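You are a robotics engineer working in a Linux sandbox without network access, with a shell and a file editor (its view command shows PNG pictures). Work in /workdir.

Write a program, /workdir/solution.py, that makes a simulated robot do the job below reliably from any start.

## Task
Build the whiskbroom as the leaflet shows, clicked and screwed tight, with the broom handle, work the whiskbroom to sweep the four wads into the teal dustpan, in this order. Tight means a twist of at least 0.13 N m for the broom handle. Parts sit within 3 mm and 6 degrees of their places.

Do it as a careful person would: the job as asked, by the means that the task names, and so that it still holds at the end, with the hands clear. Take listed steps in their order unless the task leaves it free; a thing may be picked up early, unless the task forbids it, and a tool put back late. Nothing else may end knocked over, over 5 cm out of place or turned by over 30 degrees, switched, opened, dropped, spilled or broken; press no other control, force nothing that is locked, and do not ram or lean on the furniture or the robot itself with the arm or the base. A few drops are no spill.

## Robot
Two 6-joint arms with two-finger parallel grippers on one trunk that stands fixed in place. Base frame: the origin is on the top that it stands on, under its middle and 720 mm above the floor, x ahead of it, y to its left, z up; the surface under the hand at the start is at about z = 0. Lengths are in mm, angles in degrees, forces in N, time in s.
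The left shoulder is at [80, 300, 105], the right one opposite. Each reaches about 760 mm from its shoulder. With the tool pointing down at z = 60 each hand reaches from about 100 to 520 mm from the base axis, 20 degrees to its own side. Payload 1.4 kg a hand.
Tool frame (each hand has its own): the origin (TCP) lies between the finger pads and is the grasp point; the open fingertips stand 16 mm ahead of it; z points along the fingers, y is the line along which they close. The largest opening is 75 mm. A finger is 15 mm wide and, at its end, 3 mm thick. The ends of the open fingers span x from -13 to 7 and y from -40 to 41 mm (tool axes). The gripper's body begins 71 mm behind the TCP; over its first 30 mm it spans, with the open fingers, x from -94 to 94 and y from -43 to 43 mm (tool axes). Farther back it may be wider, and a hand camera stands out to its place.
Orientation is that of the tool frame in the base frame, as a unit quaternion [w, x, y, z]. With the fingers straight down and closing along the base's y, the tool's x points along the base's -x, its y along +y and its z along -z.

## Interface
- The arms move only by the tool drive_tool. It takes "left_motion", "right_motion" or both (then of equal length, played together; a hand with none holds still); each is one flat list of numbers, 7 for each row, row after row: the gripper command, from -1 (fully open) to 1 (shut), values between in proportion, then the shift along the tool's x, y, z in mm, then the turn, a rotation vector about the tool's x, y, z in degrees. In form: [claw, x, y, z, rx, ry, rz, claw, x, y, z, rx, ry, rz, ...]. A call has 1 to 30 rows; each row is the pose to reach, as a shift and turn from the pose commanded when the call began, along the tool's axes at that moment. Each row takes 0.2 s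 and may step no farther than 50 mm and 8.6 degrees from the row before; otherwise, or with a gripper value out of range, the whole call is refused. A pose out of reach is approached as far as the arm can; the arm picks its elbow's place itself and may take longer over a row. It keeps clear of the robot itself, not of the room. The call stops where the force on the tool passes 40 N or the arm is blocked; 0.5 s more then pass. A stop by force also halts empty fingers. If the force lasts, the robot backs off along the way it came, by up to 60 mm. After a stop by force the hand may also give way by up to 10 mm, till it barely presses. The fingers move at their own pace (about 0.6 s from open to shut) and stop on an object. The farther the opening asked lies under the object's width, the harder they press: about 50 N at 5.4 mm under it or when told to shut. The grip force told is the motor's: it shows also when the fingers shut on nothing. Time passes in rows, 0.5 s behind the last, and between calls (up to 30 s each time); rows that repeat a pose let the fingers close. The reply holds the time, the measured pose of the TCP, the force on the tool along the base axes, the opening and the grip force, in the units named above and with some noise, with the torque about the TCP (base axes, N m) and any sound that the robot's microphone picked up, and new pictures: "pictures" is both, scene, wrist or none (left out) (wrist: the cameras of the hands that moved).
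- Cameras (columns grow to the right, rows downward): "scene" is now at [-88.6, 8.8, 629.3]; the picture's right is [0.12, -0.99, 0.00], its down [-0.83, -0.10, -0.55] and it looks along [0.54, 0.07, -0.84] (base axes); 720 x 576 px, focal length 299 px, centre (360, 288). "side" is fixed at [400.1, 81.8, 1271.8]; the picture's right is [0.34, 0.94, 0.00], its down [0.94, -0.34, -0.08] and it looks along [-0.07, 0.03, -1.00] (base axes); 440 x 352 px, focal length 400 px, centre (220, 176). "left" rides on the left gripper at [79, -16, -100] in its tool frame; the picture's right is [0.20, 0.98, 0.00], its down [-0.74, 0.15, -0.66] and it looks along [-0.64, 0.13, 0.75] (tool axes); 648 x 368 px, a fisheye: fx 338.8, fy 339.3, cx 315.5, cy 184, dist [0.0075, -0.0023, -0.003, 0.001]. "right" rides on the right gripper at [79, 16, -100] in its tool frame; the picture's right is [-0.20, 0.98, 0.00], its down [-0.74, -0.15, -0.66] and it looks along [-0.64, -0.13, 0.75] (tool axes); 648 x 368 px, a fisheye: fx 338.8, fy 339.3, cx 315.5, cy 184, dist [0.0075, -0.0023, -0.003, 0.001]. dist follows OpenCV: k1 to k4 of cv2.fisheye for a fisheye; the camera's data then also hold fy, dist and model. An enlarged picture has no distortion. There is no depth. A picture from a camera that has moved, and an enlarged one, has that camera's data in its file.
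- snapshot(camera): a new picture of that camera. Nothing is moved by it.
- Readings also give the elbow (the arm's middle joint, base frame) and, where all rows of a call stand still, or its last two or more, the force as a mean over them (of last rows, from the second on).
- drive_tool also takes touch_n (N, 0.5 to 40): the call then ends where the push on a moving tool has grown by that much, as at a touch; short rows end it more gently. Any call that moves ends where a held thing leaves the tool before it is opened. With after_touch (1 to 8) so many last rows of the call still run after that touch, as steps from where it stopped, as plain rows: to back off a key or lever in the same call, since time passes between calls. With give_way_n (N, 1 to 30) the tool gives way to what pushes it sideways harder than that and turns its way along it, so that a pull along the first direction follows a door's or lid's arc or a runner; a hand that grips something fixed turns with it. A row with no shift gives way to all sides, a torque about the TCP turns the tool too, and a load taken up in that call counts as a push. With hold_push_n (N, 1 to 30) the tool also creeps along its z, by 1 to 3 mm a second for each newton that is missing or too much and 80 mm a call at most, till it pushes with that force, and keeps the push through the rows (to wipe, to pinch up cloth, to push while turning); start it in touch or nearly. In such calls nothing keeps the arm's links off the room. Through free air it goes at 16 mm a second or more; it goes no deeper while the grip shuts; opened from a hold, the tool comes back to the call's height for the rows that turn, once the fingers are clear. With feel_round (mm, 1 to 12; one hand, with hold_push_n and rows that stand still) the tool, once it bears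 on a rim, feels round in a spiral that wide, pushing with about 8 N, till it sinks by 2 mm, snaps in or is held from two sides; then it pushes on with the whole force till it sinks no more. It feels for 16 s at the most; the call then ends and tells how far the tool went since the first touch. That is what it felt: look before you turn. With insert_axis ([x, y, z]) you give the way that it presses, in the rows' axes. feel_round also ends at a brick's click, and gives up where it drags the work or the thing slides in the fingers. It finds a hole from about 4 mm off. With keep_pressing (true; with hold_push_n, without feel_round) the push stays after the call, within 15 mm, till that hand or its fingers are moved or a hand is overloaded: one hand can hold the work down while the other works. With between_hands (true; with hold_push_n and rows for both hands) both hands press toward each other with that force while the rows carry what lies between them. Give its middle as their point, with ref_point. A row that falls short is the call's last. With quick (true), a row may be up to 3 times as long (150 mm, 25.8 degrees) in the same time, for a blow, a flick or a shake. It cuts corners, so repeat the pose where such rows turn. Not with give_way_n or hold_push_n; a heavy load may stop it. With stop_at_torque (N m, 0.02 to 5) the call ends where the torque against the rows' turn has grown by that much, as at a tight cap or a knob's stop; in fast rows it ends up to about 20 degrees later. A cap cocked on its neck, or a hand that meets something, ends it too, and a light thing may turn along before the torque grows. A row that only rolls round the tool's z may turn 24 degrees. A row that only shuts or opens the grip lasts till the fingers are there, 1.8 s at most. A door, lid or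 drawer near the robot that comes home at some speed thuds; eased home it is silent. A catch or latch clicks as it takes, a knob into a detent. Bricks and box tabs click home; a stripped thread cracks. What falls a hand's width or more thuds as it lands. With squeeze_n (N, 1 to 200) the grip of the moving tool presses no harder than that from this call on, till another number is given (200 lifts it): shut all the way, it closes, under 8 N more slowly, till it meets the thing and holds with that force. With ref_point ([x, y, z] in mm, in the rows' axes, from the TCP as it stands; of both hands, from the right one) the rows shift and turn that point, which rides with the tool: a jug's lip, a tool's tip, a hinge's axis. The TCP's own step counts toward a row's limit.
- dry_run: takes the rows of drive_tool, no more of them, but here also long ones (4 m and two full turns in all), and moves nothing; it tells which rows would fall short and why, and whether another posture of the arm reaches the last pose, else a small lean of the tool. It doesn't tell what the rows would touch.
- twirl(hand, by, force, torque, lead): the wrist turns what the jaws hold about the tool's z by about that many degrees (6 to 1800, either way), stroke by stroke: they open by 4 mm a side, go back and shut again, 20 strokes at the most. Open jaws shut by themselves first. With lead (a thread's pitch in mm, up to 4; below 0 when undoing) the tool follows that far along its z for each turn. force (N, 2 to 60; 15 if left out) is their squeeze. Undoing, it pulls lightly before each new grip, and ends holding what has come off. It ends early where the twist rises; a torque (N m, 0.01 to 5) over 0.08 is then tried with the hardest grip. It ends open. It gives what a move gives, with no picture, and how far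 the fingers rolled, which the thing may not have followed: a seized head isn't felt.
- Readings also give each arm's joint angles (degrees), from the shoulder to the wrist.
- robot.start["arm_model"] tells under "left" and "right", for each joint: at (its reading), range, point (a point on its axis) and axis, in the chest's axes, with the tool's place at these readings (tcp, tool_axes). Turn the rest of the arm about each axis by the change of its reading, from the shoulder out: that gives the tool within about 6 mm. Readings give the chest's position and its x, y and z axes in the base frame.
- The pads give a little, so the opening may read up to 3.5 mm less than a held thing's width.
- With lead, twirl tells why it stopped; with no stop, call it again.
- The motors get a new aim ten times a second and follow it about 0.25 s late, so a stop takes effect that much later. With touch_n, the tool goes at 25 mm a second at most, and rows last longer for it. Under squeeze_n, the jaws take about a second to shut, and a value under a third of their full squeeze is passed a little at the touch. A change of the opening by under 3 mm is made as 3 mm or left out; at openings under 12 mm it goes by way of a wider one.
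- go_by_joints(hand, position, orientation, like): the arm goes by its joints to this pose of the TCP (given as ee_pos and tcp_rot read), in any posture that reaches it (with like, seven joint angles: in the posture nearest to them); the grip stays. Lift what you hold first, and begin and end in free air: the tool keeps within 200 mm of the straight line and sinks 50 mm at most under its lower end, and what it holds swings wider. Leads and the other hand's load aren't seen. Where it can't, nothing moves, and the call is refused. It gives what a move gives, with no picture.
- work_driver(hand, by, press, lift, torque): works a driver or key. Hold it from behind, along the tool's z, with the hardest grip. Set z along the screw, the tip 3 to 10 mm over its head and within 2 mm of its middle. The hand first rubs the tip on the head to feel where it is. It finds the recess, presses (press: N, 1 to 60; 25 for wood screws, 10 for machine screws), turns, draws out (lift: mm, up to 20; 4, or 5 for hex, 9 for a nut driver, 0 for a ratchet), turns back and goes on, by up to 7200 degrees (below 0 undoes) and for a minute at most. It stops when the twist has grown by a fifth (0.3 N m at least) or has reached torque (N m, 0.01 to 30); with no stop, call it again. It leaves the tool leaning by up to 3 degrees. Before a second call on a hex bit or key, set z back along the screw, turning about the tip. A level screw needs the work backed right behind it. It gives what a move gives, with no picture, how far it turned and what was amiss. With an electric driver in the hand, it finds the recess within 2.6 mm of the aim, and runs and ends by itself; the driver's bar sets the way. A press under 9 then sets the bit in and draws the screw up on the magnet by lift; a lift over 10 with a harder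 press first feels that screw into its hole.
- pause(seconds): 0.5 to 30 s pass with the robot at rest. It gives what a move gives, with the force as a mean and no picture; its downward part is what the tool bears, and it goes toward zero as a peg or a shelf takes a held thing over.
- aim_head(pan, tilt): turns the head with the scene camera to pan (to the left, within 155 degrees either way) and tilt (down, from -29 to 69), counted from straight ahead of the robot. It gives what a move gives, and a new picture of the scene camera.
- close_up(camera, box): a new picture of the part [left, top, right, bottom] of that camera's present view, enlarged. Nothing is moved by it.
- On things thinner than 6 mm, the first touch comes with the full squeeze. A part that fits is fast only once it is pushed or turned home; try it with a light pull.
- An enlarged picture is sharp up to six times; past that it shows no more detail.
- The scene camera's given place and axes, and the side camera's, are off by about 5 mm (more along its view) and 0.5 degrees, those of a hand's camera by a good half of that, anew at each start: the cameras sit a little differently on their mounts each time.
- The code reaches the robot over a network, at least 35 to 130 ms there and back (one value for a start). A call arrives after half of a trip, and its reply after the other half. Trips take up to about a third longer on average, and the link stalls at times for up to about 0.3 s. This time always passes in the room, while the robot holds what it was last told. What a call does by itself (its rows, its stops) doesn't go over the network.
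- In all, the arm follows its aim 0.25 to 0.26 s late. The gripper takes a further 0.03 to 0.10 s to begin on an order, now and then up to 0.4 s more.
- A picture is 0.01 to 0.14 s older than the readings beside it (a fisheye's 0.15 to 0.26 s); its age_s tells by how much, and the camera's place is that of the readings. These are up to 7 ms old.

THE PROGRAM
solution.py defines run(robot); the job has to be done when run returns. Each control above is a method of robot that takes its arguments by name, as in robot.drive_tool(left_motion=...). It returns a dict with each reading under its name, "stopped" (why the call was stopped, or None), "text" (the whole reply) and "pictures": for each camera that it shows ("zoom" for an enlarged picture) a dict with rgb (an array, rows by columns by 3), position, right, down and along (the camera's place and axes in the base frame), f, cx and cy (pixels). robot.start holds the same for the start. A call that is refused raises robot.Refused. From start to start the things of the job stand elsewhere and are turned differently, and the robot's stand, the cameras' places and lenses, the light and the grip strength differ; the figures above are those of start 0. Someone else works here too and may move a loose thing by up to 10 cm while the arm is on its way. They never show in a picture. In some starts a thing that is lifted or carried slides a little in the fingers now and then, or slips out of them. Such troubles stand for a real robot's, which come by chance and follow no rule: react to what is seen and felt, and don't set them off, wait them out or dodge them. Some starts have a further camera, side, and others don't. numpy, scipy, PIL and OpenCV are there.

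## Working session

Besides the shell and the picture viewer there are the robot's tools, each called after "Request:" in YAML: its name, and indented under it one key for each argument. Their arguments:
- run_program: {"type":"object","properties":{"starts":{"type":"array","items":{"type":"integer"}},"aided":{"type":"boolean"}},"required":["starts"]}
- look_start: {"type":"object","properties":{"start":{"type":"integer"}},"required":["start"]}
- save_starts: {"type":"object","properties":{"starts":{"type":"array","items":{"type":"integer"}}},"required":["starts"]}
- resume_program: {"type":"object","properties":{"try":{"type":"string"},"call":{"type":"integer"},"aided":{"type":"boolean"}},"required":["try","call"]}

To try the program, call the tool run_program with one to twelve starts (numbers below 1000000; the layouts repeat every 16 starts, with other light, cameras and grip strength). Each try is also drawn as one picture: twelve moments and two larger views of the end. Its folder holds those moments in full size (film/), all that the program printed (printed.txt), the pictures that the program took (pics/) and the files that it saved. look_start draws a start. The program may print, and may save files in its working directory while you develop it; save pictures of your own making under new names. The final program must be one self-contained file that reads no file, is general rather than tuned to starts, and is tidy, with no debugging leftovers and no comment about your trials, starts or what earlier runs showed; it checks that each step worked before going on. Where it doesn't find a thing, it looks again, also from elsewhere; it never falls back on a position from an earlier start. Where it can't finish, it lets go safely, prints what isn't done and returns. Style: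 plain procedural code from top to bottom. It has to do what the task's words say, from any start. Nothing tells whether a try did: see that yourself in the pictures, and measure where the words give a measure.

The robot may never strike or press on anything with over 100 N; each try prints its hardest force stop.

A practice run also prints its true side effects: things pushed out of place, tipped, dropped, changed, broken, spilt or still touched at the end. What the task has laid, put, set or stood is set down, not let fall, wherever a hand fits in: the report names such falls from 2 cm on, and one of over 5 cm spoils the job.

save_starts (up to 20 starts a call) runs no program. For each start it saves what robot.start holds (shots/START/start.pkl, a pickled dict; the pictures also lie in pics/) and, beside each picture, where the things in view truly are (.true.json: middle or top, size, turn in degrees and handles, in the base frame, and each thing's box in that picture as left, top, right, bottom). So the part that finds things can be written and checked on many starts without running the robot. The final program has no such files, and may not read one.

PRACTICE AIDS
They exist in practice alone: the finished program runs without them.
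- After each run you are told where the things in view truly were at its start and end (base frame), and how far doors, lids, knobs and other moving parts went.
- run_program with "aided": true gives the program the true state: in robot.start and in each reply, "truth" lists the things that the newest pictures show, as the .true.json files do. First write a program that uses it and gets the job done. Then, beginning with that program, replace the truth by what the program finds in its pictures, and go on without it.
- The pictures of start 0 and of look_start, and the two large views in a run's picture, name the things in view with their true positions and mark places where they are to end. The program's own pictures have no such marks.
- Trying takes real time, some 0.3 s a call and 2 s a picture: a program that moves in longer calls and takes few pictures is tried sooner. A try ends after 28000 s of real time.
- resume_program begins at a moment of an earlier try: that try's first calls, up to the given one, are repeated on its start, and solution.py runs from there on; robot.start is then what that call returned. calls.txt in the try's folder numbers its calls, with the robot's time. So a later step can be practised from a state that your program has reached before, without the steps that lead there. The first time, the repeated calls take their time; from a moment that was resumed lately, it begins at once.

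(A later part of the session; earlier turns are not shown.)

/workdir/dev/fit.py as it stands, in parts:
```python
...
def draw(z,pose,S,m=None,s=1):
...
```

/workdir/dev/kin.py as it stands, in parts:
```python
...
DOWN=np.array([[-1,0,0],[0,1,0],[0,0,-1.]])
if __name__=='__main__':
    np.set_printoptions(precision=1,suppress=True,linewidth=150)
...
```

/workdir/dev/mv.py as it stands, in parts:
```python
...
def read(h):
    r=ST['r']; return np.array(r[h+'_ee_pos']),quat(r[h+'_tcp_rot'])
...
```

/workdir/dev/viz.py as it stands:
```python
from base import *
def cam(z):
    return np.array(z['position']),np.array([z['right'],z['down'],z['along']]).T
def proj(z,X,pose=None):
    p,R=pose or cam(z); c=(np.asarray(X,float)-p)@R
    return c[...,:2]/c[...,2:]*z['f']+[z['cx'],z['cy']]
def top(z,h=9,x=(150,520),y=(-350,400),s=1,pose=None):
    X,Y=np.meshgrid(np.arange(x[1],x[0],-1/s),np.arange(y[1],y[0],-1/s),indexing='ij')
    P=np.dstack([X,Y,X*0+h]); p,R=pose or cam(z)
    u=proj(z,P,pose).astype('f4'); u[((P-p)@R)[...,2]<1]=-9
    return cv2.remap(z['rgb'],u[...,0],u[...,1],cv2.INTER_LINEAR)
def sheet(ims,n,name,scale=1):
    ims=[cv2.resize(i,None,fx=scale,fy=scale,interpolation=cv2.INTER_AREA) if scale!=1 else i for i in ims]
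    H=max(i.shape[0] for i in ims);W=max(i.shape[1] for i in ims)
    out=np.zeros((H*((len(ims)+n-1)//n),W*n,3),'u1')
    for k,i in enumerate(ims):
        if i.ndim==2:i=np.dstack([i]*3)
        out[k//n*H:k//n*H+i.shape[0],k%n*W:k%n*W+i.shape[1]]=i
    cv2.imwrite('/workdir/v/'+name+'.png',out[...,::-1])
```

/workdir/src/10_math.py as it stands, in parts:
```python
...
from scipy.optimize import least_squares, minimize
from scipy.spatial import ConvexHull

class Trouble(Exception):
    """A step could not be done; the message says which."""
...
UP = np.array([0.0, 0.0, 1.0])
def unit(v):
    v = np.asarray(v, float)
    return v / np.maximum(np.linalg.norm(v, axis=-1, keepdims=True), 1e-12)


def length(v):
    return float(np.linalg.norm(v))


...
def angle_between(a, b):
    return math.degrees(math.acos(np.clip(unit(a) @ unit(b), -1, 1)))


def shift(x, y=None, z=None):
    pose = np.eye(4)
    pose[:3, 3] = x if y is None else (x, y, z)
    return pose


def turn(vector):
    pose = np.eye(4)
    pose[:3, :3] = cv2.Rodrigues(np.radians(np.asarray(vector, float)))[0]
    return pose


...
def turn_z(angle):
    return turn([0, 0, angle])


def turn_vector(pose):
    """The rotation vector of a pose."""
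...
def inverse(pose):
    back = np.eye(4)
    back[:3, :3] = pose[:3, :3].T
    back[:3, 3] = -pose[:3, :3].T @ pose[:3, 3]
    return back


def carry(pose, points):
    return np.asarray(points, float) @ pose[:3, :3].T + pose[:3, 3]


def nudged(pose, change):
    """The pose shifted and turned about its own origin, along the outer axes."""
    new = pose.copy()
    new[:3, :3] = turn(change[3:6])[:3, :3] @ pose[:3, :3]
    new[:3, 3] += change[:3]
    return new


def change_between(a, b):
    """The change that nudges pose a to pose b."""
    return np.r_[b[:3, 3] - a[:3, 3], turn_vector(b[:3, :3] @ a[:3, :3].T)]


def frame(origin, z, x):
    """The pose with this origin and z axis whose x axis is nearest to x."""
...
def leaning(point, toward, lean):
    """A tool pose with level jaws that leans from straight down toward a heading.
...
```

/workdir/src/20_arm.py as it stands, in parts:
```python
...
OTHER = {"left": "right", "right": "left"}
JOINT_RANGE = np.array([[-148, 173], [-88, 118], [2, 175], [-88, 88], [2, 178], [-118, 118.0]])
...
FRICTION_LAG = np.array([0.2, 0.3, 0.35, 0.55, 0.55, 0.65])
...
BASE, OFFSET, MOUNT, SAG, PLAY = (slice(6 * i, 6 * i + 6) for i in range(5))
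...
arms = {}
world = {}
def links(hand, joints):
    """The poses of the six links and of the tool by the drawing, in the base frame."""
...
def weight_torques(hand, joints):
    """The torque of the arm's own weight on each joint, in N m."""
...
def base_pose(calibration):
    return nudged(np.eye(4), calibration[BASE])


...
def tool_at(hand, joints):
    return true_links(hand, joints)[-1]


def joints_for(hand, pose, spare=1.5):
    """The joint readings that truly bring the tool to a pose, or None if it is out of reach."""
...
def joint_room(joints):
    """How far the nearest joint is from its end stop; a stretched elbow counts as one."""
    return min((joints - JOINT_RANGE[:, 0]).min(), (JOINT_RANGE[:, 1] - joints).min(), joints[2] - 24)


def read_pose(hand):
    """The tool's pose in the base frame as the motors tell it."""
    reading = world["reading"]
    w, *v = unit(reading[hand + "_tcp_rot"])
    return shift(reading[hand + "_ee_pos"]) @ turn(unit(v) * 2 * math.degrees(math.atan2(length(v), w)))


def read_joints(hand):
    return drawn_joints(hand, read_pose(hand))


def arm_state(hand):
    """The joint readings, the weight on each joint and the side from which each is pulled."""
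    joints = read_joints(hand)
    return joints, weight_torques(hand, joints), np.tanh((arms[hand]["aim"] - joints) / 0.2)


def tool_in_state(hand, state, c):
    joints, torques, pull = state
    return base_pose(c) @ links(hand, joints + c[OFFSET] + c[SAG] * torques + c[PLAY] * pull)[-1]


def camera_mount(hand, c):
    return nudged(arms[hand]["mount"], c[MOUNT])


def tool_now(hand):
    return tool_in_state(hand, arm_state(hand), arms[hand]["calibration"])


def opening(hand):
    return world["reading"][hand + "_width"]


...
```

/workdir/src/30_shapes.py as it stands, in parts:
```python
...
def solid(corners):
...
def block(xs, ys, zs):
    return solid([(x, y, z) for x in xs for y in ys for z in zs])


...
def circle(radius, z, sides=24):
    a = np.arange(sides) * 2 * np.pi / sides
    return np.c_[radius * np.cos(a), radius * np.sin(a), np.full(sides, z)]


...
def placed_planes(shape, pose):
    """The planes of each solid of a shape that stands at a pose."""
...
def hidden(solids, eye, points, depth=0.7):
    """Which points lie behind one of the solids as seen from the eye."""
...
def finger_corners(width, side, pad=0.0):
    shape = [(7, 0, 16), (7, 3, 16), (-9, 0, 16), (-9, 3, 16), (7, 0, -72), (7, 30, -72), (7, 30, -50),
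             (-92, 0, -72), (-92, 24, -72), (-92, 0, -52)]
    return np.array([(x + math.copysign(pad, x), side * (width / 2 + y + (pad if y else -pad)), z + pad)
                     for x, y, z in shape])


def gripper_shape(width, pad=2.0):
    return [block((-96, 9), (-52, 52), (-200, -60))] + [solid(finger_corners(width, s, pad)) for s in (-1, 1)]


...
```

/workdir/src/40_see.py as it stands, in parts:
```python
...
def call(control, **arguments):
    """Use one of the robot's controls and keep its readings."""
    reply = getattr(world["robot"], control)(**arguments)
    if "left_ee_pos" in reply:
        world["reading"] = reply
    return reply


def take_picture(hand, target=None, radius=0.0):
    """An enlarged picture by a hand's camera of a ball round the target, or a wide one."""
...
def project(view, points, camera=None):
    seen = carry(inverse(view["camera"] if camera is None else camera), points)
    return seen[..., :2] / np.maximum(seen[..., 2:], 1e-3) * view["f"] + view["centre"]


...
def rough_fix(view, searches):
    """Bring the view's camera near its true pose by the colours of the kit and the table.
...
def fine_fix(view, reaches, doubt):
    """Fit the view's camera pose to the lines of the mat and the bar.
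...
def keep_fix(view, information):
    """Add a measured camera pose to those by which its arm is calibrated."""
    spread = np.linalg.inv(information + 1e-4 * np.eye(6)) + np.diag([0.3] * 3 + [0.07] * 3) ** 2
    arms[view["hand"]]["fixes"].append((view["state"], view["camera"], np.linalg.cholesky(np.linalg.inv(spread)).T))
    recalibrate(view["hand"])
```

```bash
cd /workdir; cat > src/50_move.py <<'E'
# ---------------------------------------------------------------- keeping clear


def put_thing(name, shape, pose=np.eye(4)):
    """Note where a thing stands, so that the arms keep clear of it."""
    world["things"][name] = {"shape": shape, "pose": pose, "planes": placed_planes(shape, pose)}


def all_solids(but=()):
    return [planes for name, thing in world["things"].items() if name not in but for planes in thing["planes"]]


def skin(shape, spacing):
    """Points along all edges of a shape and across its faces."""
    points = []
    for body in shape:
        corners = body["corners"]
        for a, b, c in corners[ConvexHull(corners).simplices]:
            n = int(max(length(b - a), length(c - a), length(c - b)) / spacing * 1.5) + 1
            points += [a + ((b - a) * i + (c - a) * j) / n for i in range(n + 1) for j in range(n + 1 - i)]
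    corners = np.vstack([body["corners"] for body in shape])
    points = np.vstack([corners, points])
    return points[np.unique(np.floor(points / spacing), axis=0, return_index=True)[1]]


def balls(points, radius):
    return np.c_[points, np.full(len(points), radius)]


FINGER_SKIN = np.vstack([skin([solid(finger_corners(0, 1))], 7), finger_corners(0, 1)])
HAND_BALLS = np.vstack([balls([(x, y, -86) for x in (-79, -55, -30, -6) for y in (-28, 0, 28)], 17),
                        balls([(-44, 0, z) for z in (-115, -140, -166)], 42)])
LINK_BALLS = ((0, balls([(0, 0, z) for z in (-80, -40, 0)], 55)),
              (1, balls([(0, 0, z) for z in range(0, 265, 44)], 48)),
              (2, balls([(-60, 0, z) for z in range(0, 246, 35)], 45)),
              (3, balls([(0, 0, 37)], 42)))


def robot_balls(hand, joints, width):
    """Balls that fill the arm, the gripper and what it holds; those of the arm's foot come first."""
    arm = arms[hand]
    poses = links(hand, joints + arm["calibration"][OFFSET])
    base = base_pose(arm["calibration"])
    finger = FINGER_SKIN + (0, width / 2, 0)
    camera = [carry(arm["mount"], (0, 0, -10)), (40, 0, -118)]
    on_tool = np.vstack([HAND_BALLS, balls(camera, 21), balls(finger, 0), balls(finger * (1, -1, 1), 0), arm["load"]])
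    return np.vstack([np.c_[carry(base @ poses[link], group[:, :3]), group[:, 3]]
                      for link, group in LINK_BALLS + ((6, on_tool),)])


def clearance_test(hand, but=(), width=None):
    """A function that tells how far the arm stays from everything at given joint angles."""
    solids = all_solids(but)
    planes, firsts = np.vstack(solids), np.cumsum([0] + [len(planes) for planes in solids[:-1]])
    width = opening(hand) if width is None else width
    other = robot_balls(OTHER[hand], read_joints(OTHER[hand]), opening(OTHER[hand]))
    other = np.vstack([other[other[:, 3] > 0], other[other[:, 3] == 0][::12] + (0, 0, 0, 8)])
    foot, arm_count = 10, sum(len(group) for _, group in LINK_BALLS)

    def gap_between(a, b):
        return (cdist(a[:, :3], b[:, :3]) - a[:, 3:] - b[:, 3]).min()

    def clearance(joints):
        own = robot_balls(hand, joints, width)
        free = own[foot:]
        gaps = np.maximum.reduceat(free[:, :3] @ planes[:, :3].T + planes[:, 3], firsts, axis=1)
        return min((gaps.min(1) - free[:, 3]).min(), gap_between(own, other) - 10,
                   gap_between(own[arm_count:], own[:foot]) - 5)

    return clearance


# ---------------------------------------------------------------- moving


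def play(hand, aims, **options):
    """Send joint aims as rows; gives the reason if the robot stopped early."""
    arm = arms[hand]
    for first in range(0, len(aims), 30):
        back = inverse(links(hand, arm["aim"])[-1])
        rows = []
        for aim in aims[first:first + 30]:
            step = back @ links(hand, aim)[-1]
            rows += [arm["claw"], *step[:3, 3], *turn_vector(step)]
        reply = call("drive_tool", **{hand + "_motion": [float(x) for x in rows]}, pictures="none", **options)
        arm["aim"] = aim
        if reply["stopped"]:
            arm["aim"] = read_joints(hand)
            return reply["stopped"]
    return None


def stride(hand, a, b):
    """How many rows at full speed lie between two sets of joint angles."""
    change = change_between(links(hand, a)[-1], links(hand, b)[-1])
    return max(length(change[:3]) / 44, length(change[3:]) / 7.6, np.abs(a - b).max() / 9)


def timed(hand, corners, speed):
    """Joint aims, one for each row, that ease along a path at a share of the full speed."""
    fine = [corners[0]]
    for a, b in zip(corners, corners[1:]):
        fine += list(np.linspace(a, b, int(np.abs(a - b).max() / 3) + 2)[1:])
    way = np.cumsum([0] + [stride(hand, a, b) + 1e-9 for a, b in zip(fine, fine[1:])]) / speed
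    for count in range(1, 1000):
        steps = np.minimum(1, 0.4 * np.minimum(np.arange(count) + 1, count - np.arange(count) - 0.3))
        if steps.sum() >= way[-1]:
            break
    marks = np.cumsum(steps) / steps.sum() * way[-1]
    return list(np.array([np.interp(marks, way, column) for column in np.array(fine).T]).T)


def path_is_clear(clearance, a, b, margins):
    """Whether the straight way between two sets of joint angles keeps a margin, given at its ends and middle."""
    reach = max(np.abs(b - a) @ (9, 9, 8, 5, 4, 2.5), 1)
    part = 0.0
    while part < 1:
        needed = min(margins[0] + 0.15 * reach * part, margins[1], margins[2] + 0.15 * reach * (1 - part))
        gap = clearance(a + (b - a) * part)
        if gap < needed:
            return False
        part += max(gap, 8) / reach
    return True


def find_path(hand, goal, but=()):
    """Corners of a clear path to the goal's joint angles, or None."""
    clearance = clearance_test(hand, but)
    start = read_joints(hand)
    margin = world["margin"]
    first, last = (min(clearance(end) - 1, margin) for end in (start, goal))
    if path_is_clear(clearance, start, goal, (first, margin, last)):
        return [start, goal]
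    chance = np.random.default_rng(0)

    def escapes(end, end_margin):
        """Places near an end of the path that are reached from it at once."""
        found = [(end, end_margin)]
        for attempt in range(60):
            via = np.clip(end + (0, -12, -4, 0, 0, 0) + chance.normal(size=6) * (3 + attempt / 3),
                          JOINT_RANGE[:, 0] + 3, JOINT_RANGE[:, 1] - 3)
            if (len(found) < 9 and joint_room(via) > 2 and clearance(via) > margin + 10
                    and path_is_clear(clearance, end, via, (end_margin, margin, margin))):
                found.append((via, margin))
        return found

    outs, ins = escapes(start, first), escapes(goal, last)
    pairs = sorted(((a, b) for a in outs for b in ins),
                   key=lambda pair: np.abs(np.diff([start, pair[0][0], pair[1][0], goal], axis=0)).max(1).sum())
    for (a, a_margin), (b, b_margin) in pairs:
        if path_is_clear(clearance, a, b, (a_margin, margin, b_margin)):
            return [start, a, b, goal]
    for (a, a_margin), (b, b_margin) in pairs[::-5]:
        high = np.r_[(a[0] + b[0]) / 2, PARKED[1:4], (a[4:] + b[4:]) / 2]
        if (path_is_clear(clearance, a, high, (a_margin, margin, margin))
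                and path_is_clear(clearance, high, b, (margin, margin, b_margin))):
            return [start, a, high, b, goal]
    return None


def travel(hand, goal, but=(), speed=1.0):
    """Take the arm through free air to the goal's joint angles."""
    corners = find_path(hand, goal, but)
    if corners is None:
        raise Trouble(f"the {hand} arm found no clear way")
    aims = timed(hand, [arms[hand]["aim"]] + corners[1:], speed)
    stopped = play(hand, aims + [goal])
    if stopped:
        raise Trouble(f"the {hand} arm was stopped on its way: {stopped}")


def joints_along(hand, poses):
    joints = [joints_for(hand, pose, spare=0.8) for pose in poses]
    if any(step is None for step in joints):
        raise Trouble(f"the {hand} arm does not reach that far")
    return joints


def poses_between(a, b, step):
    change = change_between(a, b)
    count = int(max(length(change[:3]) / step, length(change[3:]) / min(6, step))) + 1
    return [nudged(a, change * (i + 1) / count) for i in range(count)]


def follow(hand, poses, **options):
    """Lead the tool through poses, one for each row, pulling each joint ahead by its friction."""
    joints = np.array([read_joints(hand)] + joints_along(hand, poses))
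    aims = joints[1:] + FRICTION_LAG * np.clip(np.diff(joints, axis=0) / 0.06, -1, 1)
    return play(hand, list(aims), **options)


def glide(hand, goal, step=8.0, **options):
    """Move the tool in a straight line, by about step mm a row."""
    return follow(hand, poses_between(tool_now(hand), goal, step), **options)


def settle(hand, goal, point=(0, 0, 0), within=0.4):
    """Creep up on a pose until a point that rides with the tool is where it should be."""
    arm = arms[hand]
    for _ in range(5):
        now = tool_now(hand)
        miss = length(carry(now, point) - carry(goal, point))
        if miss < within and length(change_between(now, goal)[3:]) < 2.5 * within:
            break
        joints, _, pull = arm_state(hand)
        error = joints_along(hand, [goal])[0] - arm["calibration"][PLAY] * pull - joints
        lead = np.sign(error) * np.maximum(np.sign(error) * (arm["aim"] - joints), FRICTION_LAG)
        aim = np.where(np.abs(error) > 0.03, joints + error + lead, arm["aim"])
        play(hand, [(arm["aim"] + aim) / 2, aim, aim])
    return miss


def set_jaws(hand, width, squeeze=200):
    """Open or shut the fingers with the arm at rest."""
    arms[hand]["claw"] = float(np.clip(1 - width / 37.5, -1, 1))
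    play(hand, [arms[hand]["aim"]], squeeze_n=squeeze)


# ---------------------------------------------------------------- looking


def look_at(hand, target, radius, distance, toward=None, slack=25.0, but=(), apart=()):
    """Bring the hand's camera to a clear view of a ball round the target and take its picture.

    toward is the wanted direction of the view; apart lists directions to keep away from.
    """
    arm = arms[hand]
    target = np.asarray(target, float)
    mount = camera_mount(hand, arm["calibration"])
    clearance = clearance_test(hand)
    screens = all_solids(but)
    here = read_joints(hand)
    chance = np.random.default_rng(len(arm["fixes"]))
    probes = target + np.vstack([circle(0.5 * radius, 0, 5), (0, 0, 0)])
    options = []
    for attempt in range(2500):
        if len(options) >= 30 or (attempt > 1000 and options):
            break
        wanted = -UP if toward is None else unit(toward)
        direction = unit(wanted + chance.normal(size=3) * np.radians(slack) * 0.6 * (1 + attempt / 1500))
        far = distance * chance.uniform(0.9, 1.2 + attempt / 2500)
        in_camera = unit([chance.uniform(-0.5, 0.5), chance.uniform(-0.45, -0.15), 1])
        camera = frame(target - far * direction, direction, chance.normal(size=3)) @ inverse(frame((0, 0, 0), in_camera, (1, 0, 0)))
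        joints = joints_for(hand, camera @ inverse(mount), spare=3)
        if joints is None or any(angle_between(direction, other) < 30 for other in apart):
            continue
        if clearance(joints) < world["margin"] + 3:
            continue
        fingers = placed_planes(gripper_shape(opening(hand)), camera @ inverse(mount))
        covered = hidden(screens + fingers, camera[:3, 3], probes).mean()
        options.append((angle_between(direction, wanted) / slack + 3 * far / distance + 8 * covered
                        + np.abs(joints - here).max() / 90, attempt, joints))
    for _, _, joints in sorted(options)[:4]:
        if find_path(hand, joints) is not None:
            travel(hand, joints)
            rest(hand)
            return take_picture(hand, target, radius)
    raise Trouble(f"the {hand} camera found no place to look from")


def rest(hand):
    """Wait until the arm has stopped swinging."""
    for _ in range(3):
        before = read_pose(hand)
        call("pause", seconds=0.5)
        if length(change_between(before, read_pose(hand)) * (1, 1, 1, 3, 3, 3)) < 0.8:
            break


E
sed -i 's/^from scipy.spatial import ConvexHull/from scipy.spatial import ConvexHull\nfrom scipy.spatial.distance import cdist/' src/10_math.py
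sed -i 's/^FRICTION_LAG = .*/&\nPARKED = np.array([-10, 0, 75, 60, 90, 0.0])/' src/20_arm.py
cat > dev/lib.py <<'E'
import sys,pickle,glob,json,time,os
import numpy as np
np.set_printoptions(precision=2,suppress=True,linewidth=170)
for _f in sorted(glob.glob('/workdir/src/*.py')): exec(compile(open(_f).read(),_f,'exec'))
exec(open('/workdir/dev/draw.py').read())
E
cat > dev/draw.py <<'E'
def sheet(ims,n,name,scale=1):
    ims=[cv2.resize(i,None,fx=scale,fy=scale,interpolation=cv2.INTER_AREA) if scale!=1 else i for i in ims]
    H=max(i.shape[0] for i in ims);W=max(i.shape[1] for i in ims)
    out=np.zeros((H*((len(ims)+n-1)//n),W*n,3),'u1')
    for k,i in enumerate(ims):
        if i.ndim==2:i=np.dstack([i]*3)
        out[k//n*H:k//n*H+i.shape[0],k%n*W:k%n*W+i.shape[1]]=i
    cv2.imwrite('/workdir/v/'+name+'.png',out[...,::-1])
def draw_lines(im,view,lines,col=(255,0,255)):
    for a,b in lines:
        z=carry(inverse(view['camera']),np.array([a,b]))[:,2]
        if z.min()<5: continue
        p=np.clip((project(view,np.array([a,b]))-0.5)*16,-1e6,1e6).astype(int)
        cv2.line(im,tuple(map(int,p[0])),tuple(map(int,p[1])),col,1,cv2.LINE_AA,4)
    return im
def ortho(view,origin,u,v,half,s=4,grid=10,gain=1.0):
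    """picture resampled on the plane origin+a*u+b*v; a to the right, b up"""
    hu,hv=half if hasattr(half,'__len__') else (half,half)
    A,B=np.meshgrid(np.arange(-hu,hu,1/s),np.arange(hv,-hv,-1/s))
    P=np.asarray(origin,float)+A[...,None]*np.asarray(u,float)+B[...,None]*np.asarray(v,float)
    px=(project(view,P)-0.5).astype('f4')
    im=cv2.remap(view['rgb'],px[...,0],px[...,1],cv2.INTER_CUBIC)
    if gain!=1: im=(255*(im/255.)**(1/gain)).astype('u1')
    if grid:
        for a in np.arange(-(hu//grid)*grid,hu,grid):
            for b in np.arange(-(hv//grid)*grid,hv,grid):
                cv2.circle(im,(int(round((a+hu)*s)),int(round((hv-b)*s))),2 if a==0 and b==0 else 1,(255,0,0) if a==0 or b==0 else (0,255,0),-1)
    return im
def revive(v):
    v['log']=np.log(cv2.GaussianBlur(v['rgb'].astype(np.float32),(0,0),0.8)+20); return v
E
python3 - <<'E'
exec(open('/workdir/dev/lib.py').read())
print(len(FINGER_SKIN))
s=pickle.load(open('/workdir/shots/1/start.pkl','rb')); print(s.keys()); print({k:v for k,v in s['pictures']['left'].items() if k!='rgb'})
E
```

```text
399
dict_keys(['stopped', 'text', 't', 'left_ee_pos', 'left_tcp_rot', 'left_force', 'left_moment', 'left_width', 'left_grasp_force', 'left_joint angles', 'left_elbow', 'right_ee_pos', 'right_tcp_rot', 'right_force', 'right_moment', 'right_width', 'right_grasp_force', 'right_joint angles', 'right_elbow', 'chest position', 'chest axes', 'pictures', 'arm_model'])
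{'position': array([320.9, 281. , 231.4]), 'right': array([-0.21,  0.98, -0.01]), 'down': array([0.73, 0.17, 0.66]), 'along': array([ 0.65,  0.13, -0.75]), 'f': 338.8, 'cx': 315.5, 'cy': 184.0, 'fy': 339.3, 'dist': array([ 0.01, -0.  , -0.  ,  0.  ]), 'model': 'fisheye', 'age_s': 0.245}
```

```bash
cd /workdir; cat > src/60_start.py <<'E'
# ---------------------------------------------------------------- getting ready


def begin(robot):
    """Set up what is known of the arms and the room before anything is seen."""
    world.clear()
    world.update({"robot": robot, "reading": robot.start, "things": {}, "margin": 12.0, "bar covered": False})
    for hand in SIDE:
        lens = robot.start["pictures"][hand]
        camera = shift(lens["position"])
        camera[:3, :3] = np.array([lens["right"], lens["down"], lens["along"]]).T
        left, _, right = np.linalg.svd(camera[:3, :3])
        camera[:3, :3] = left @ right
        calibration = CALIBRATION_GUESS.copy()
        calibration[:2] = -415, -30
        arms[hand] = {"calibration": calibration, "aim": read_joints(hand), "claw": -1.0, "fixes": [],
                      "mount": inverse(read_pose(hand)) @ camera, "load": np.zeros((0, 4))}
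    put_thing("table", [block((-900, 900), (-900, 1200), (-50, 0))])
    put_thing("mat", [MAT])
    put_thing("jig", POSTS + BAR)
    put_thing("holders", HOLDER_BLOCKS)
    for i, (x, y) in enumerate(HOLDERS):
        put_thing(f"tuft {i + 1}", [box(9, 12, 0, 97)], shift(x, y, MAT_TOP))


E
cat > dev/design.py <<'E'
exec(open('/workdir/dev/lib.py').read())
class R: start=pickle.load(open('/workdir/shots/5/start.pkl','rb'))
begin(R)
rng=np.random.default_rng(0)
def jac(hand,q,cam):
    st=(q,weight_torques(hand,q),rng.choice([-1,1],6)*0.7); c=arms[hand]['calibration']
    f=lambda c:tool_in_state(hand,st,c)@(camera_mount(hand,c) if cam else np.eye(4))
    T=f(c); return np.array([change_between(T,f(c+d))/1e-3 for d in np.eye(30)*1e-3]).T
W={'left':[((0,y,z),az,t) for y in(-64,64) for z in (110,200) for az in(0,) for t in (25,35,45,55)]+[((x,y,100),0,t) for x,y in HOLDERS for t in(10,30)],
   'right':[((0,0,z),az,t) for z in (140,195,270,300) for az in(20,50,90) for t in (25,35,45,55)]+[((x,y,20),az,t) for x in(-150,50) for y in (-150,-330) for az in(-30,50) for t in(5,35)]}
def safe(hand,q):
    B=robot_balls(hand,q,75)[21:]; B=np.c_[carry(inverse(base_pose(arms[hand]['calibration'])),B[:,:3]),B[:,3]]
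    return (B[:,2]-B[:,3]).min()>165 and (B[:,0]+B[:,3]-0.25*B[:,2]).max()<430 and (np.hypot(B[:,0],B[:,1])-B[:,3]).min()>100 and (B[:,1]*SIDE[hand]-B[:,3]).min()>-110 and (B[:,1]-B[:,3]).min()>-450 and (np.hypot(B[-800:,0]-60,B[-800:,1]-300*SIDE[hand])).min()>110
for hand in SIDE:
    work=[joints_for(hand,leaning(*w)) for w in W[hand]]; work=[q for q in work if q is not None]
    JW=np.vstack([jac(hand,q,False)*np.array([1,1,1,1,1,1])[:,None] for q in work])
    C=[]
    while len(C)<400:
        p=rng.uniform([-200,-200,150],[80,330,330])*[1,SIDE[hand],1]
        T=leaning(p,rng.uniform(-130,130),rng.uniform(0,55))@turn_z(rng.uniform(-180,180))
        q=joints_for(hand,T,4)
        if q is None: continue
        cam=T@arms[hand]['mount']
        # share of the picture's free upper part that falls on the mat
        d=np.array([[a,b,1] for a in np.linspace(-.9,.9,9) for b in np.linspace(-.7,-.1,5)])@cam[:3,:3].T
        g=cam[:3,3]+d*((9-cam[2,3])/np.minimum(d[:,2],-1e-3))[:,None]
        share=((g[:,0]>-200)&(g[:,0]<20)&(abs(g[:,1])<280)).mean()
        b=carry(inverse(cam),np.array([[x,y,101] for x in(-30,30) for y in(-90,90)])); b=b[:,:2]/np.maximum(b[:,2:],1)
        bar=((abs(b[:,0])<1)&(b[:,1]>-.8)&(b[:,1]<.15)).mean()
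        if share<0.45 or not safe(hand,q): continue
        C.append((q,jac(hand,q,True)/np.array([.5]*3+[.1]*3)[:,None],share,bar))
    I0=np.diag(1/CALIBRATION_DOUBT**2)
    def score(ch):
        I=I0+sum(C[k][1].T@C[k][1] for k in ch); return np.sqrt(np.einsum('ij,ij',JW@np.linalg.inv(I),JW)/len(work))
    first=max(range(len(C)),key=lambda k:C[k][2]+C[k][3])
    for n in (4,5,6,8):
        ch=[first]+list(range(n-1))
        for it in range(3):
            for i in range(1,n): ch[i]=min(range(len(C)),key=lambda k:score(ch[:i]+[k]+ch[i+1:])-0.1*C[k][2]-0.05*C[k][3])
        print(hand,n,round(score(ch),2))
        if n==6:
            import itertools
            ch=[first]+list(min(itertools.permutations(ch[1:]),key=lambda p:np.abs(np.diff([C[k][0] for k in (first,)+p],axis=0)).max(1).sum()))
            for k in ch: print('   ',C[k][0].round().astype(int).tolist(),round(C[k][2],2),C[k][3],tool_at(hand,C[k][0])[:3,3].round())
            path=[PARKED]+[C[k][0] for k in ch]+[PARKED]
            print([np.mean([safe(hand,q) for q in np.linspace(a,b,20)]) for a,b in zip(path,path[1:])])
E
time python3 dev/design.py
```

```text
left 4 1.38
left 5 1.18
left 6 1.05
    [40, -3, 87, 79, 92, 24] 0.73 1.0 [-155.   84.  207.]
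    [51, 29, 53, 81, 99, 64] 0.58 0.75 [-94. -76. 188.]
    [12, -5, 109, 45, 42, 56] 0.47 0.75 [-83.  63. 215.]
    [76, -47, 135, 46, 123, -98] 0.47 0.75 [-183.   96.  224.]
    [65, 3, 96, 75, 120, -103] 0.67 0.75 [-113.   35.  190.]
    [30, 14, 75, 71, 65, -109] 0.47 0.75 [ -6.  29. 203.]
[np.float64(1.0), np.float64(1.0), np.float64(1.0), np.float64(0.25), np.float64(1.0), np.float64(0.3), np.float64(0.75)]
left 8 0.91
right 4 1.61
right 5 1.39
right 6 1.13
    [53, 9, 79, 78, 93, 32] 0.84 1.0 [-168.  -61.  191.]
    [44, 31, 48, 80, 95, 80] 0.47 1.0 [-39.  10. 205.]
    [-11, -13, 109, 72, 36, 2] 0.47 1.0 [-133. -235.  218.]
    [28, 20, 74, 77, 36, -18] 0.47 0.75 [-112.  -55.  205.]
    [61, -47, 126, 61, 102, -106] 0.51 0.75 [-187. -182.  222.]
    [73, 10, 93, 84, 125, -80] 0.47 0.75 [-146.  -94.  185.]
[np.float64(1.0), np.float64(1.0), np.float64(1.0), np.float64(1.0), np.float64(1.0), np.float64(1.0), np.float64(0.9)]
right 8 0.96
real	0m38.130s
user	0m38.128s
sys	0m0.055s
```

```bash
cd /workdir; sed -n 1,117p dev/fit.py | grep -n -i -A14 "def coarse" | head -50; cat dev/t5.py | head -31
```

```text
60:def coarse(z,pose,tool,solids,cls):
61-    p,R=pose; H,W=z['rgb'].shape[:2]
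62-    u=np.mgrid[4:W:9,4:H:9].reshape(2,-1).T.astype(float)
63-    D=rays(z,u,R); free=~hidden([move_eq(e,*tool) for e in grip_solids(75)],p,p+D*400)
64-    w=warm(z); w=w-np.median(samp(w,u[~free])); ok=cv2.resize(free.reshape(-1,len(range(4,H,9))).T.astype('f4'),(W,H))
65-    for rng,st in((8,2),(2,.5)):
66-        D=rays(z,u,R); T=np.full(len(u),1e9); C=np.zeros(len(u))
67-        for e,c in zip(solids,cls):
68-            a,b=span(e,p,D); m=(a<b)&(a>0)&(a<T); T[m]=a[m]; C[m]=c
69-        m=T<800; d=D[m]; C=C[m]; best=None
70-        a=np.arange(-rng,rng+.1,st); A=np.array(np.meshgrid(a,a,a)).reshape(3,-1).T
71-        Rs=R@Rot.from_rotvec(np.radians(A)).as_matrix(); c=np.einsum('nj,kji->kni',d,Rs)
72-        U=c[...,:2]/c[...,2:]*z['f']+[z['cx'],z['cy']]
73-        wt=samp(ok,U)*((U>0)&(U<[W,H])).all(-1); e=np.minimum(np.abs(samp(w,U)-C),.4)
74-        sc=((e*wt).sum(1)+.1*20)/(wt.sum(1)+20); R=Rs[sc.argmin()]
from fit import *
import fit
np.set_printoptions(precision=2)
D=[]
for run in('006_start7','006_start23'):
    LOG,pics=pickle.load(open(f'../runs/{run}/data.pkl','rb'))
    S,K=kit(G0); so,cl=kit_solids(G0)
    for i in range(60):
        h,li,z=pics[i]; r=LOG[li]; tool=(np.array(r[h+'_ee_pos'])-KO,quat(r[h+'_tcp_rot']))
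        p,R=cam(z); pose=coarse(z,(p-KO,R),tool,so,cl)
        pose,m=refine(z,pose,tool,S,K,so,Ws=(12,10,7,5,3,2))
        z.pop('log')
        D.append(dict(run=run,h=h,z=z,tool=tool,pose=pose,m=m,r=r))
g=dict(G0)
for it in range(3):
    keys=[k for k in g if k not in('gp','bl','bw','pz')]; S,K=kit(g); so,cl=kit_solids(g)
    dS=[kit({**g,k:g[k]+.01})[0] for k in keys]; H=np.eye(len(keys))*.1; b=np.zeros(len(keys))
    for d in D:
        z=d['z']; d['pose'],d['m']=refine(z,d['pose'],d['tool'],S,K,so,Ws=(4,2.5)); z.pop('log')
        e=resid(z,d['pose'],S,d['m']); d['q']=(np.abs(e)<.6).sum()/d['m']['N']
        if d['q']<.5: continue
        A=np.array([(resid(z,d['pose'],s,d['m'])-e)/.01 for s in dS]).T
        B=np.array([(resid(z,bump(d['pose'],x*.01),S,d['m'])-e)/.01 for x in np.eye(6)]).T
        w=1/np.sqrt(1+(e/.4)**2); A*=w[:,None];B*=w[:,None]; A-=B@np.linalg.lstsq(B,A,rcond=None)[0]
        H+=A.T@A; b-=A.T@(e*w)
    dx=np.linalg.solve(H,b)
    for k,v in zip(keys,dx): g[k]=round(g[k]+v,2)
    print({k:float(v) for k,v in g.items()},sum(d['q']>.5 for d in D))
print([round(float(d['q']),2) for d in D])
for d in D: d['z'].pop('rgb')
pickle.dump(D,open('poses1.pkl','wb'))
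```

```bash
cd /workdir; cat >> src/60_start.py <<'E'
# Joint angles from which each hand's camera sees the mat and the jig, well above everything.
SURVEY = {"left": [(40, -3, 87, 79, 92, 24), (51, 29, 53, 81, 99, 64), (12, -5, 109, 45, 42, 56),
                   (30, 14, 75, 71, 65, -109), (65, 3, 96, 75, 120, -103), (76, -47, 135, 46, 123, -98)],
          "right": [(53, 9, 79, 78, 93, 32), (44, 31, 48, 80, 95, 80), (-11, -13, 109, 72, 36, 2),
                    (28, 20, 74, 77, 36, -18), (73, 10, 93, 84, 125, -80), (61, -47, 126, 61, 102, -106)]}


def put_room(hand):
    """Note the fixed surroundings and the space behind the jig, which are known from the robot's foot."""
    base = base_pose(arms[hand]["calibration"])
    put_thing("room", [block((700, 800), (-900, 1200), (0, 900)), block((-300, 800), (-600, -510), (0, 900)),
                       box(30, 30, 0, 700), box(55, 55, 0, 40), block((495, 700), (100, 340), (0, 115))], base)
    put_thing("leaflet", [solid([(x, y, z) for x, z in ((450, 0), (540, 275), (700, 0), (700, 275))
                                 for y in (-430, 110)])], base)


def spread(reach, step):
    return np.arange(-reach, reach + 1e-6, step)


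def fix_on_kit(view):
    """Calibrate the view's arm further by this picture; tells whether the kit was found in it."""
    hand = view["hand"]
    known = len(arms[hand]["fixes"])
    view["camera"] = tool_in_state(hand, view["state"], arms[hand]["calibration"]) @ camera_mount(hand, arms[hand]["calibration"])
    if known == 0:
        rough_fix(view, [[spread(100, 12.5), spread(100, 12.5), [0], [0], [0], spread(15, 5)],
                         [spread(20, 10), spread(20, 10), [0], spread(6, 3), spread(6, 3), spread(4, 4)]])
    if known < 4:
        rough_fix(view, [[spread(6, 6)] * 3 + [spread(3, 1.5)] * 3, [spread(2, 2)] * 3 + [spread(0.7, 0.7)] * 3])
    share, information = fine_fix(view, (12, 9, 6, 4, 3, 2) if known < 4 else (8, 5, 3, 2), (8, 2))
    view["share"] = share
    if share < 0.5:
        return False
    keep_fix(view, information)
    return True


def find_kit(hand):
    """Look at the kit from several sides until the arm knows where it stands."""
    views, missed = [], []
    for joints in SURVEY[hand]:
        travel(hand, np.array(joints, float))
        rest(hand)
        views.append(take_picture(hand))
        if not fix_on_kit(views[-1]):
            missed.append(views[-1])
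    for view in missed:
        fix_on_kit(view)
    return views


def rise():
    """Lift both hands out from among the things."""
    for hand in SIDE:
        play(hand, timed(hand, [arms[hand]["aim"], arms[hand]["aim"] - (0, 22, 0, 0, 0, 0)], 0.7))


E
cat > dev/hook.py <<'E'
import pickle, time, traceback
_LOG=open('log.txt','w',buffering=1); VIEWS=[]; NCALL=[0]
np.set_printoptions(precision=2,suppress=True,linewidth=170)
def log(*a): print(f"[{NCALL[0]} t={world['reading']['t']:.0f} cpu={time.process_time():.0f}]",*a,file=_LOG)
_take=take_picture
def take_picture(*a,**k):
    v=_take(*a,**k); VIEWS.append(v); v['n']=NCALL[0]; v['things']={k:t['pose'] for k,t in world['things'].items()}; v['calibration']=arms[v['hand']]['calibration'].copy(); return v
_call=call
def call(control,**k):
    NCALL[0]+=1
    r=_call(control,**k)
    if r.get('stopped'): log('STOP',r['stopped'])
    return r
def dump():
    out=[{**{k:x for k,x in v.items() if k not in('log','rgb')},'jpg':cv2.imencode('.jpg',v['rgb'],[1,97,cv2.IMWRITE_JPEG_SAMPLING_FACTOR,cv2.IMWRITE_JPEG_SAMPLING_FACTOR_444])[1]} for v in VIEWS]
    pickle.dump({'views':out,'arms':arms,'world':{k:v for k,v in world.items() if k not in('robot','reading')},'start':{k:v for k,v in world['robot'].start.items()}},open('data.pkl','wb'))
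def run(robot):
    try: experiment(robot)
    except Exception: log(traceback.format_exc()); print('ERROR')
    dump()
E
cat > dev/e1.py <<'E'
def experiment(robot):
    begin(robot); world['margin']=25
    put_room('left'); rise()
    for hand in SIDE:
        views=find_kit(hand)
        log(hand,[round(v['share'],2) for v in views],arms[hand]['calibration'][:18])
        travel(hand,PARKED)
E
cat > mk <<'E'
#!/bin/sh
cat src/*.py dev/hook.py dev/$1.py > solution.py && python3 -c "exec(open('solution.py').read().replace(\"open('log.txt','w',buffering=1)\",'None'))"
E
chmod +x mk; ./mk e1
cat >> dev/draw.py <<'E'
def load(run):
    d=pickle.load(open(glob.glob(f'/workdir/runs/{run}*/data.pkl')[0] if not run.startswith('/') else run,'rb'))
    for v in d['views']: v['rgb']=cv2.imdecode(v.pop('jpg'),1)
    arms.clear(); arms.update(d['arms']); world.clear(); world.update(d['world']); world['reading']=d['start']
    class R: start=d['start']
    world['robot']=R
    return d['views']
E
cat > dev/fake.py <<'E'
exec(open('/workdir/dev/lib.py').read())
from scipy.spatial.transform import Rotation as Rot
class Fake:
    def __init__(s,n):
        s.start=pickle.load(open(f'/workdir/shots/{n}/start.pkl','rb')); s.r=dict(s.start); s.cmd={}
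        world['reading']=s.r
        for h in SIDE: s.cmd[h]=read_pose(h)
    def drive_tool(s,**k):
        for h in SIDE:
            if h+'_motion' in k:
                R=np.reshape(k[h+'_motion'],(-1,7)); P=[np.eye(4)]+[shift(r[1:4])@turn(r[4:]) for r in R]
                for a,b in zip(P,P[1:]):
                    c=change_between(a,b); assert length(c[:3])<50 and length(c[3:])<8.6,c
                s.cmd[h]=s.cmd[h]@P[-1]; s.r=dict(s.r); s.r[h+'_ee_pos']=s.cmd[h][:3,3]; s.r[h+'_tcp_rot']=Rot.from_matrix(s.cmd[h][:3,:3]).as_quat()[[3,0,1,2]]
                s.r['t']+=0.2*len(R)+.6; s.r[h+'_width']=(1-R[-1,0])*37.5
        return s.r
    def pause(s,seconds): s.r['t']+=seconds; return s.r
if __name__=='__main__':
    begin(Fake(8)); world['margin']=25; put_room('left'); rise()
    for hand in SIDE:
        for j in SURVEY[hand]+[PARKED]:
            t=time.time(); p=find_path(hand,np.array(j,float)); travel(hand,np.array(j,float)); print(hand,len(p),round(clearance_test(hand)(read_joints(hand))),world['reading']['t'],round(time.time()-t,2))
E
python3 dev/fake.py
```

```text
left 2 85 6.0 0.03
left 2 70 8.2 0.04
left 2 70 10.799999999999999 0.08
left 2 49 16.599999999999998 0.09
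left 2 62 19.4 0.06
left 2 73 21.799999999999997 0.07
left 2 150 27.199999999999996 0.08
right 2 89 29.799999999999997 0.04
right 2 76 32.599999999999994 0.04
right 2 63 35.599999999999994 0.09
right 2 71 38.199999999999996 0.06
right 2 48 42.99999999999999 0.08
right 2 4 45.599999999999994 0.11
right 4 80 51.599999999999994 0.73
```

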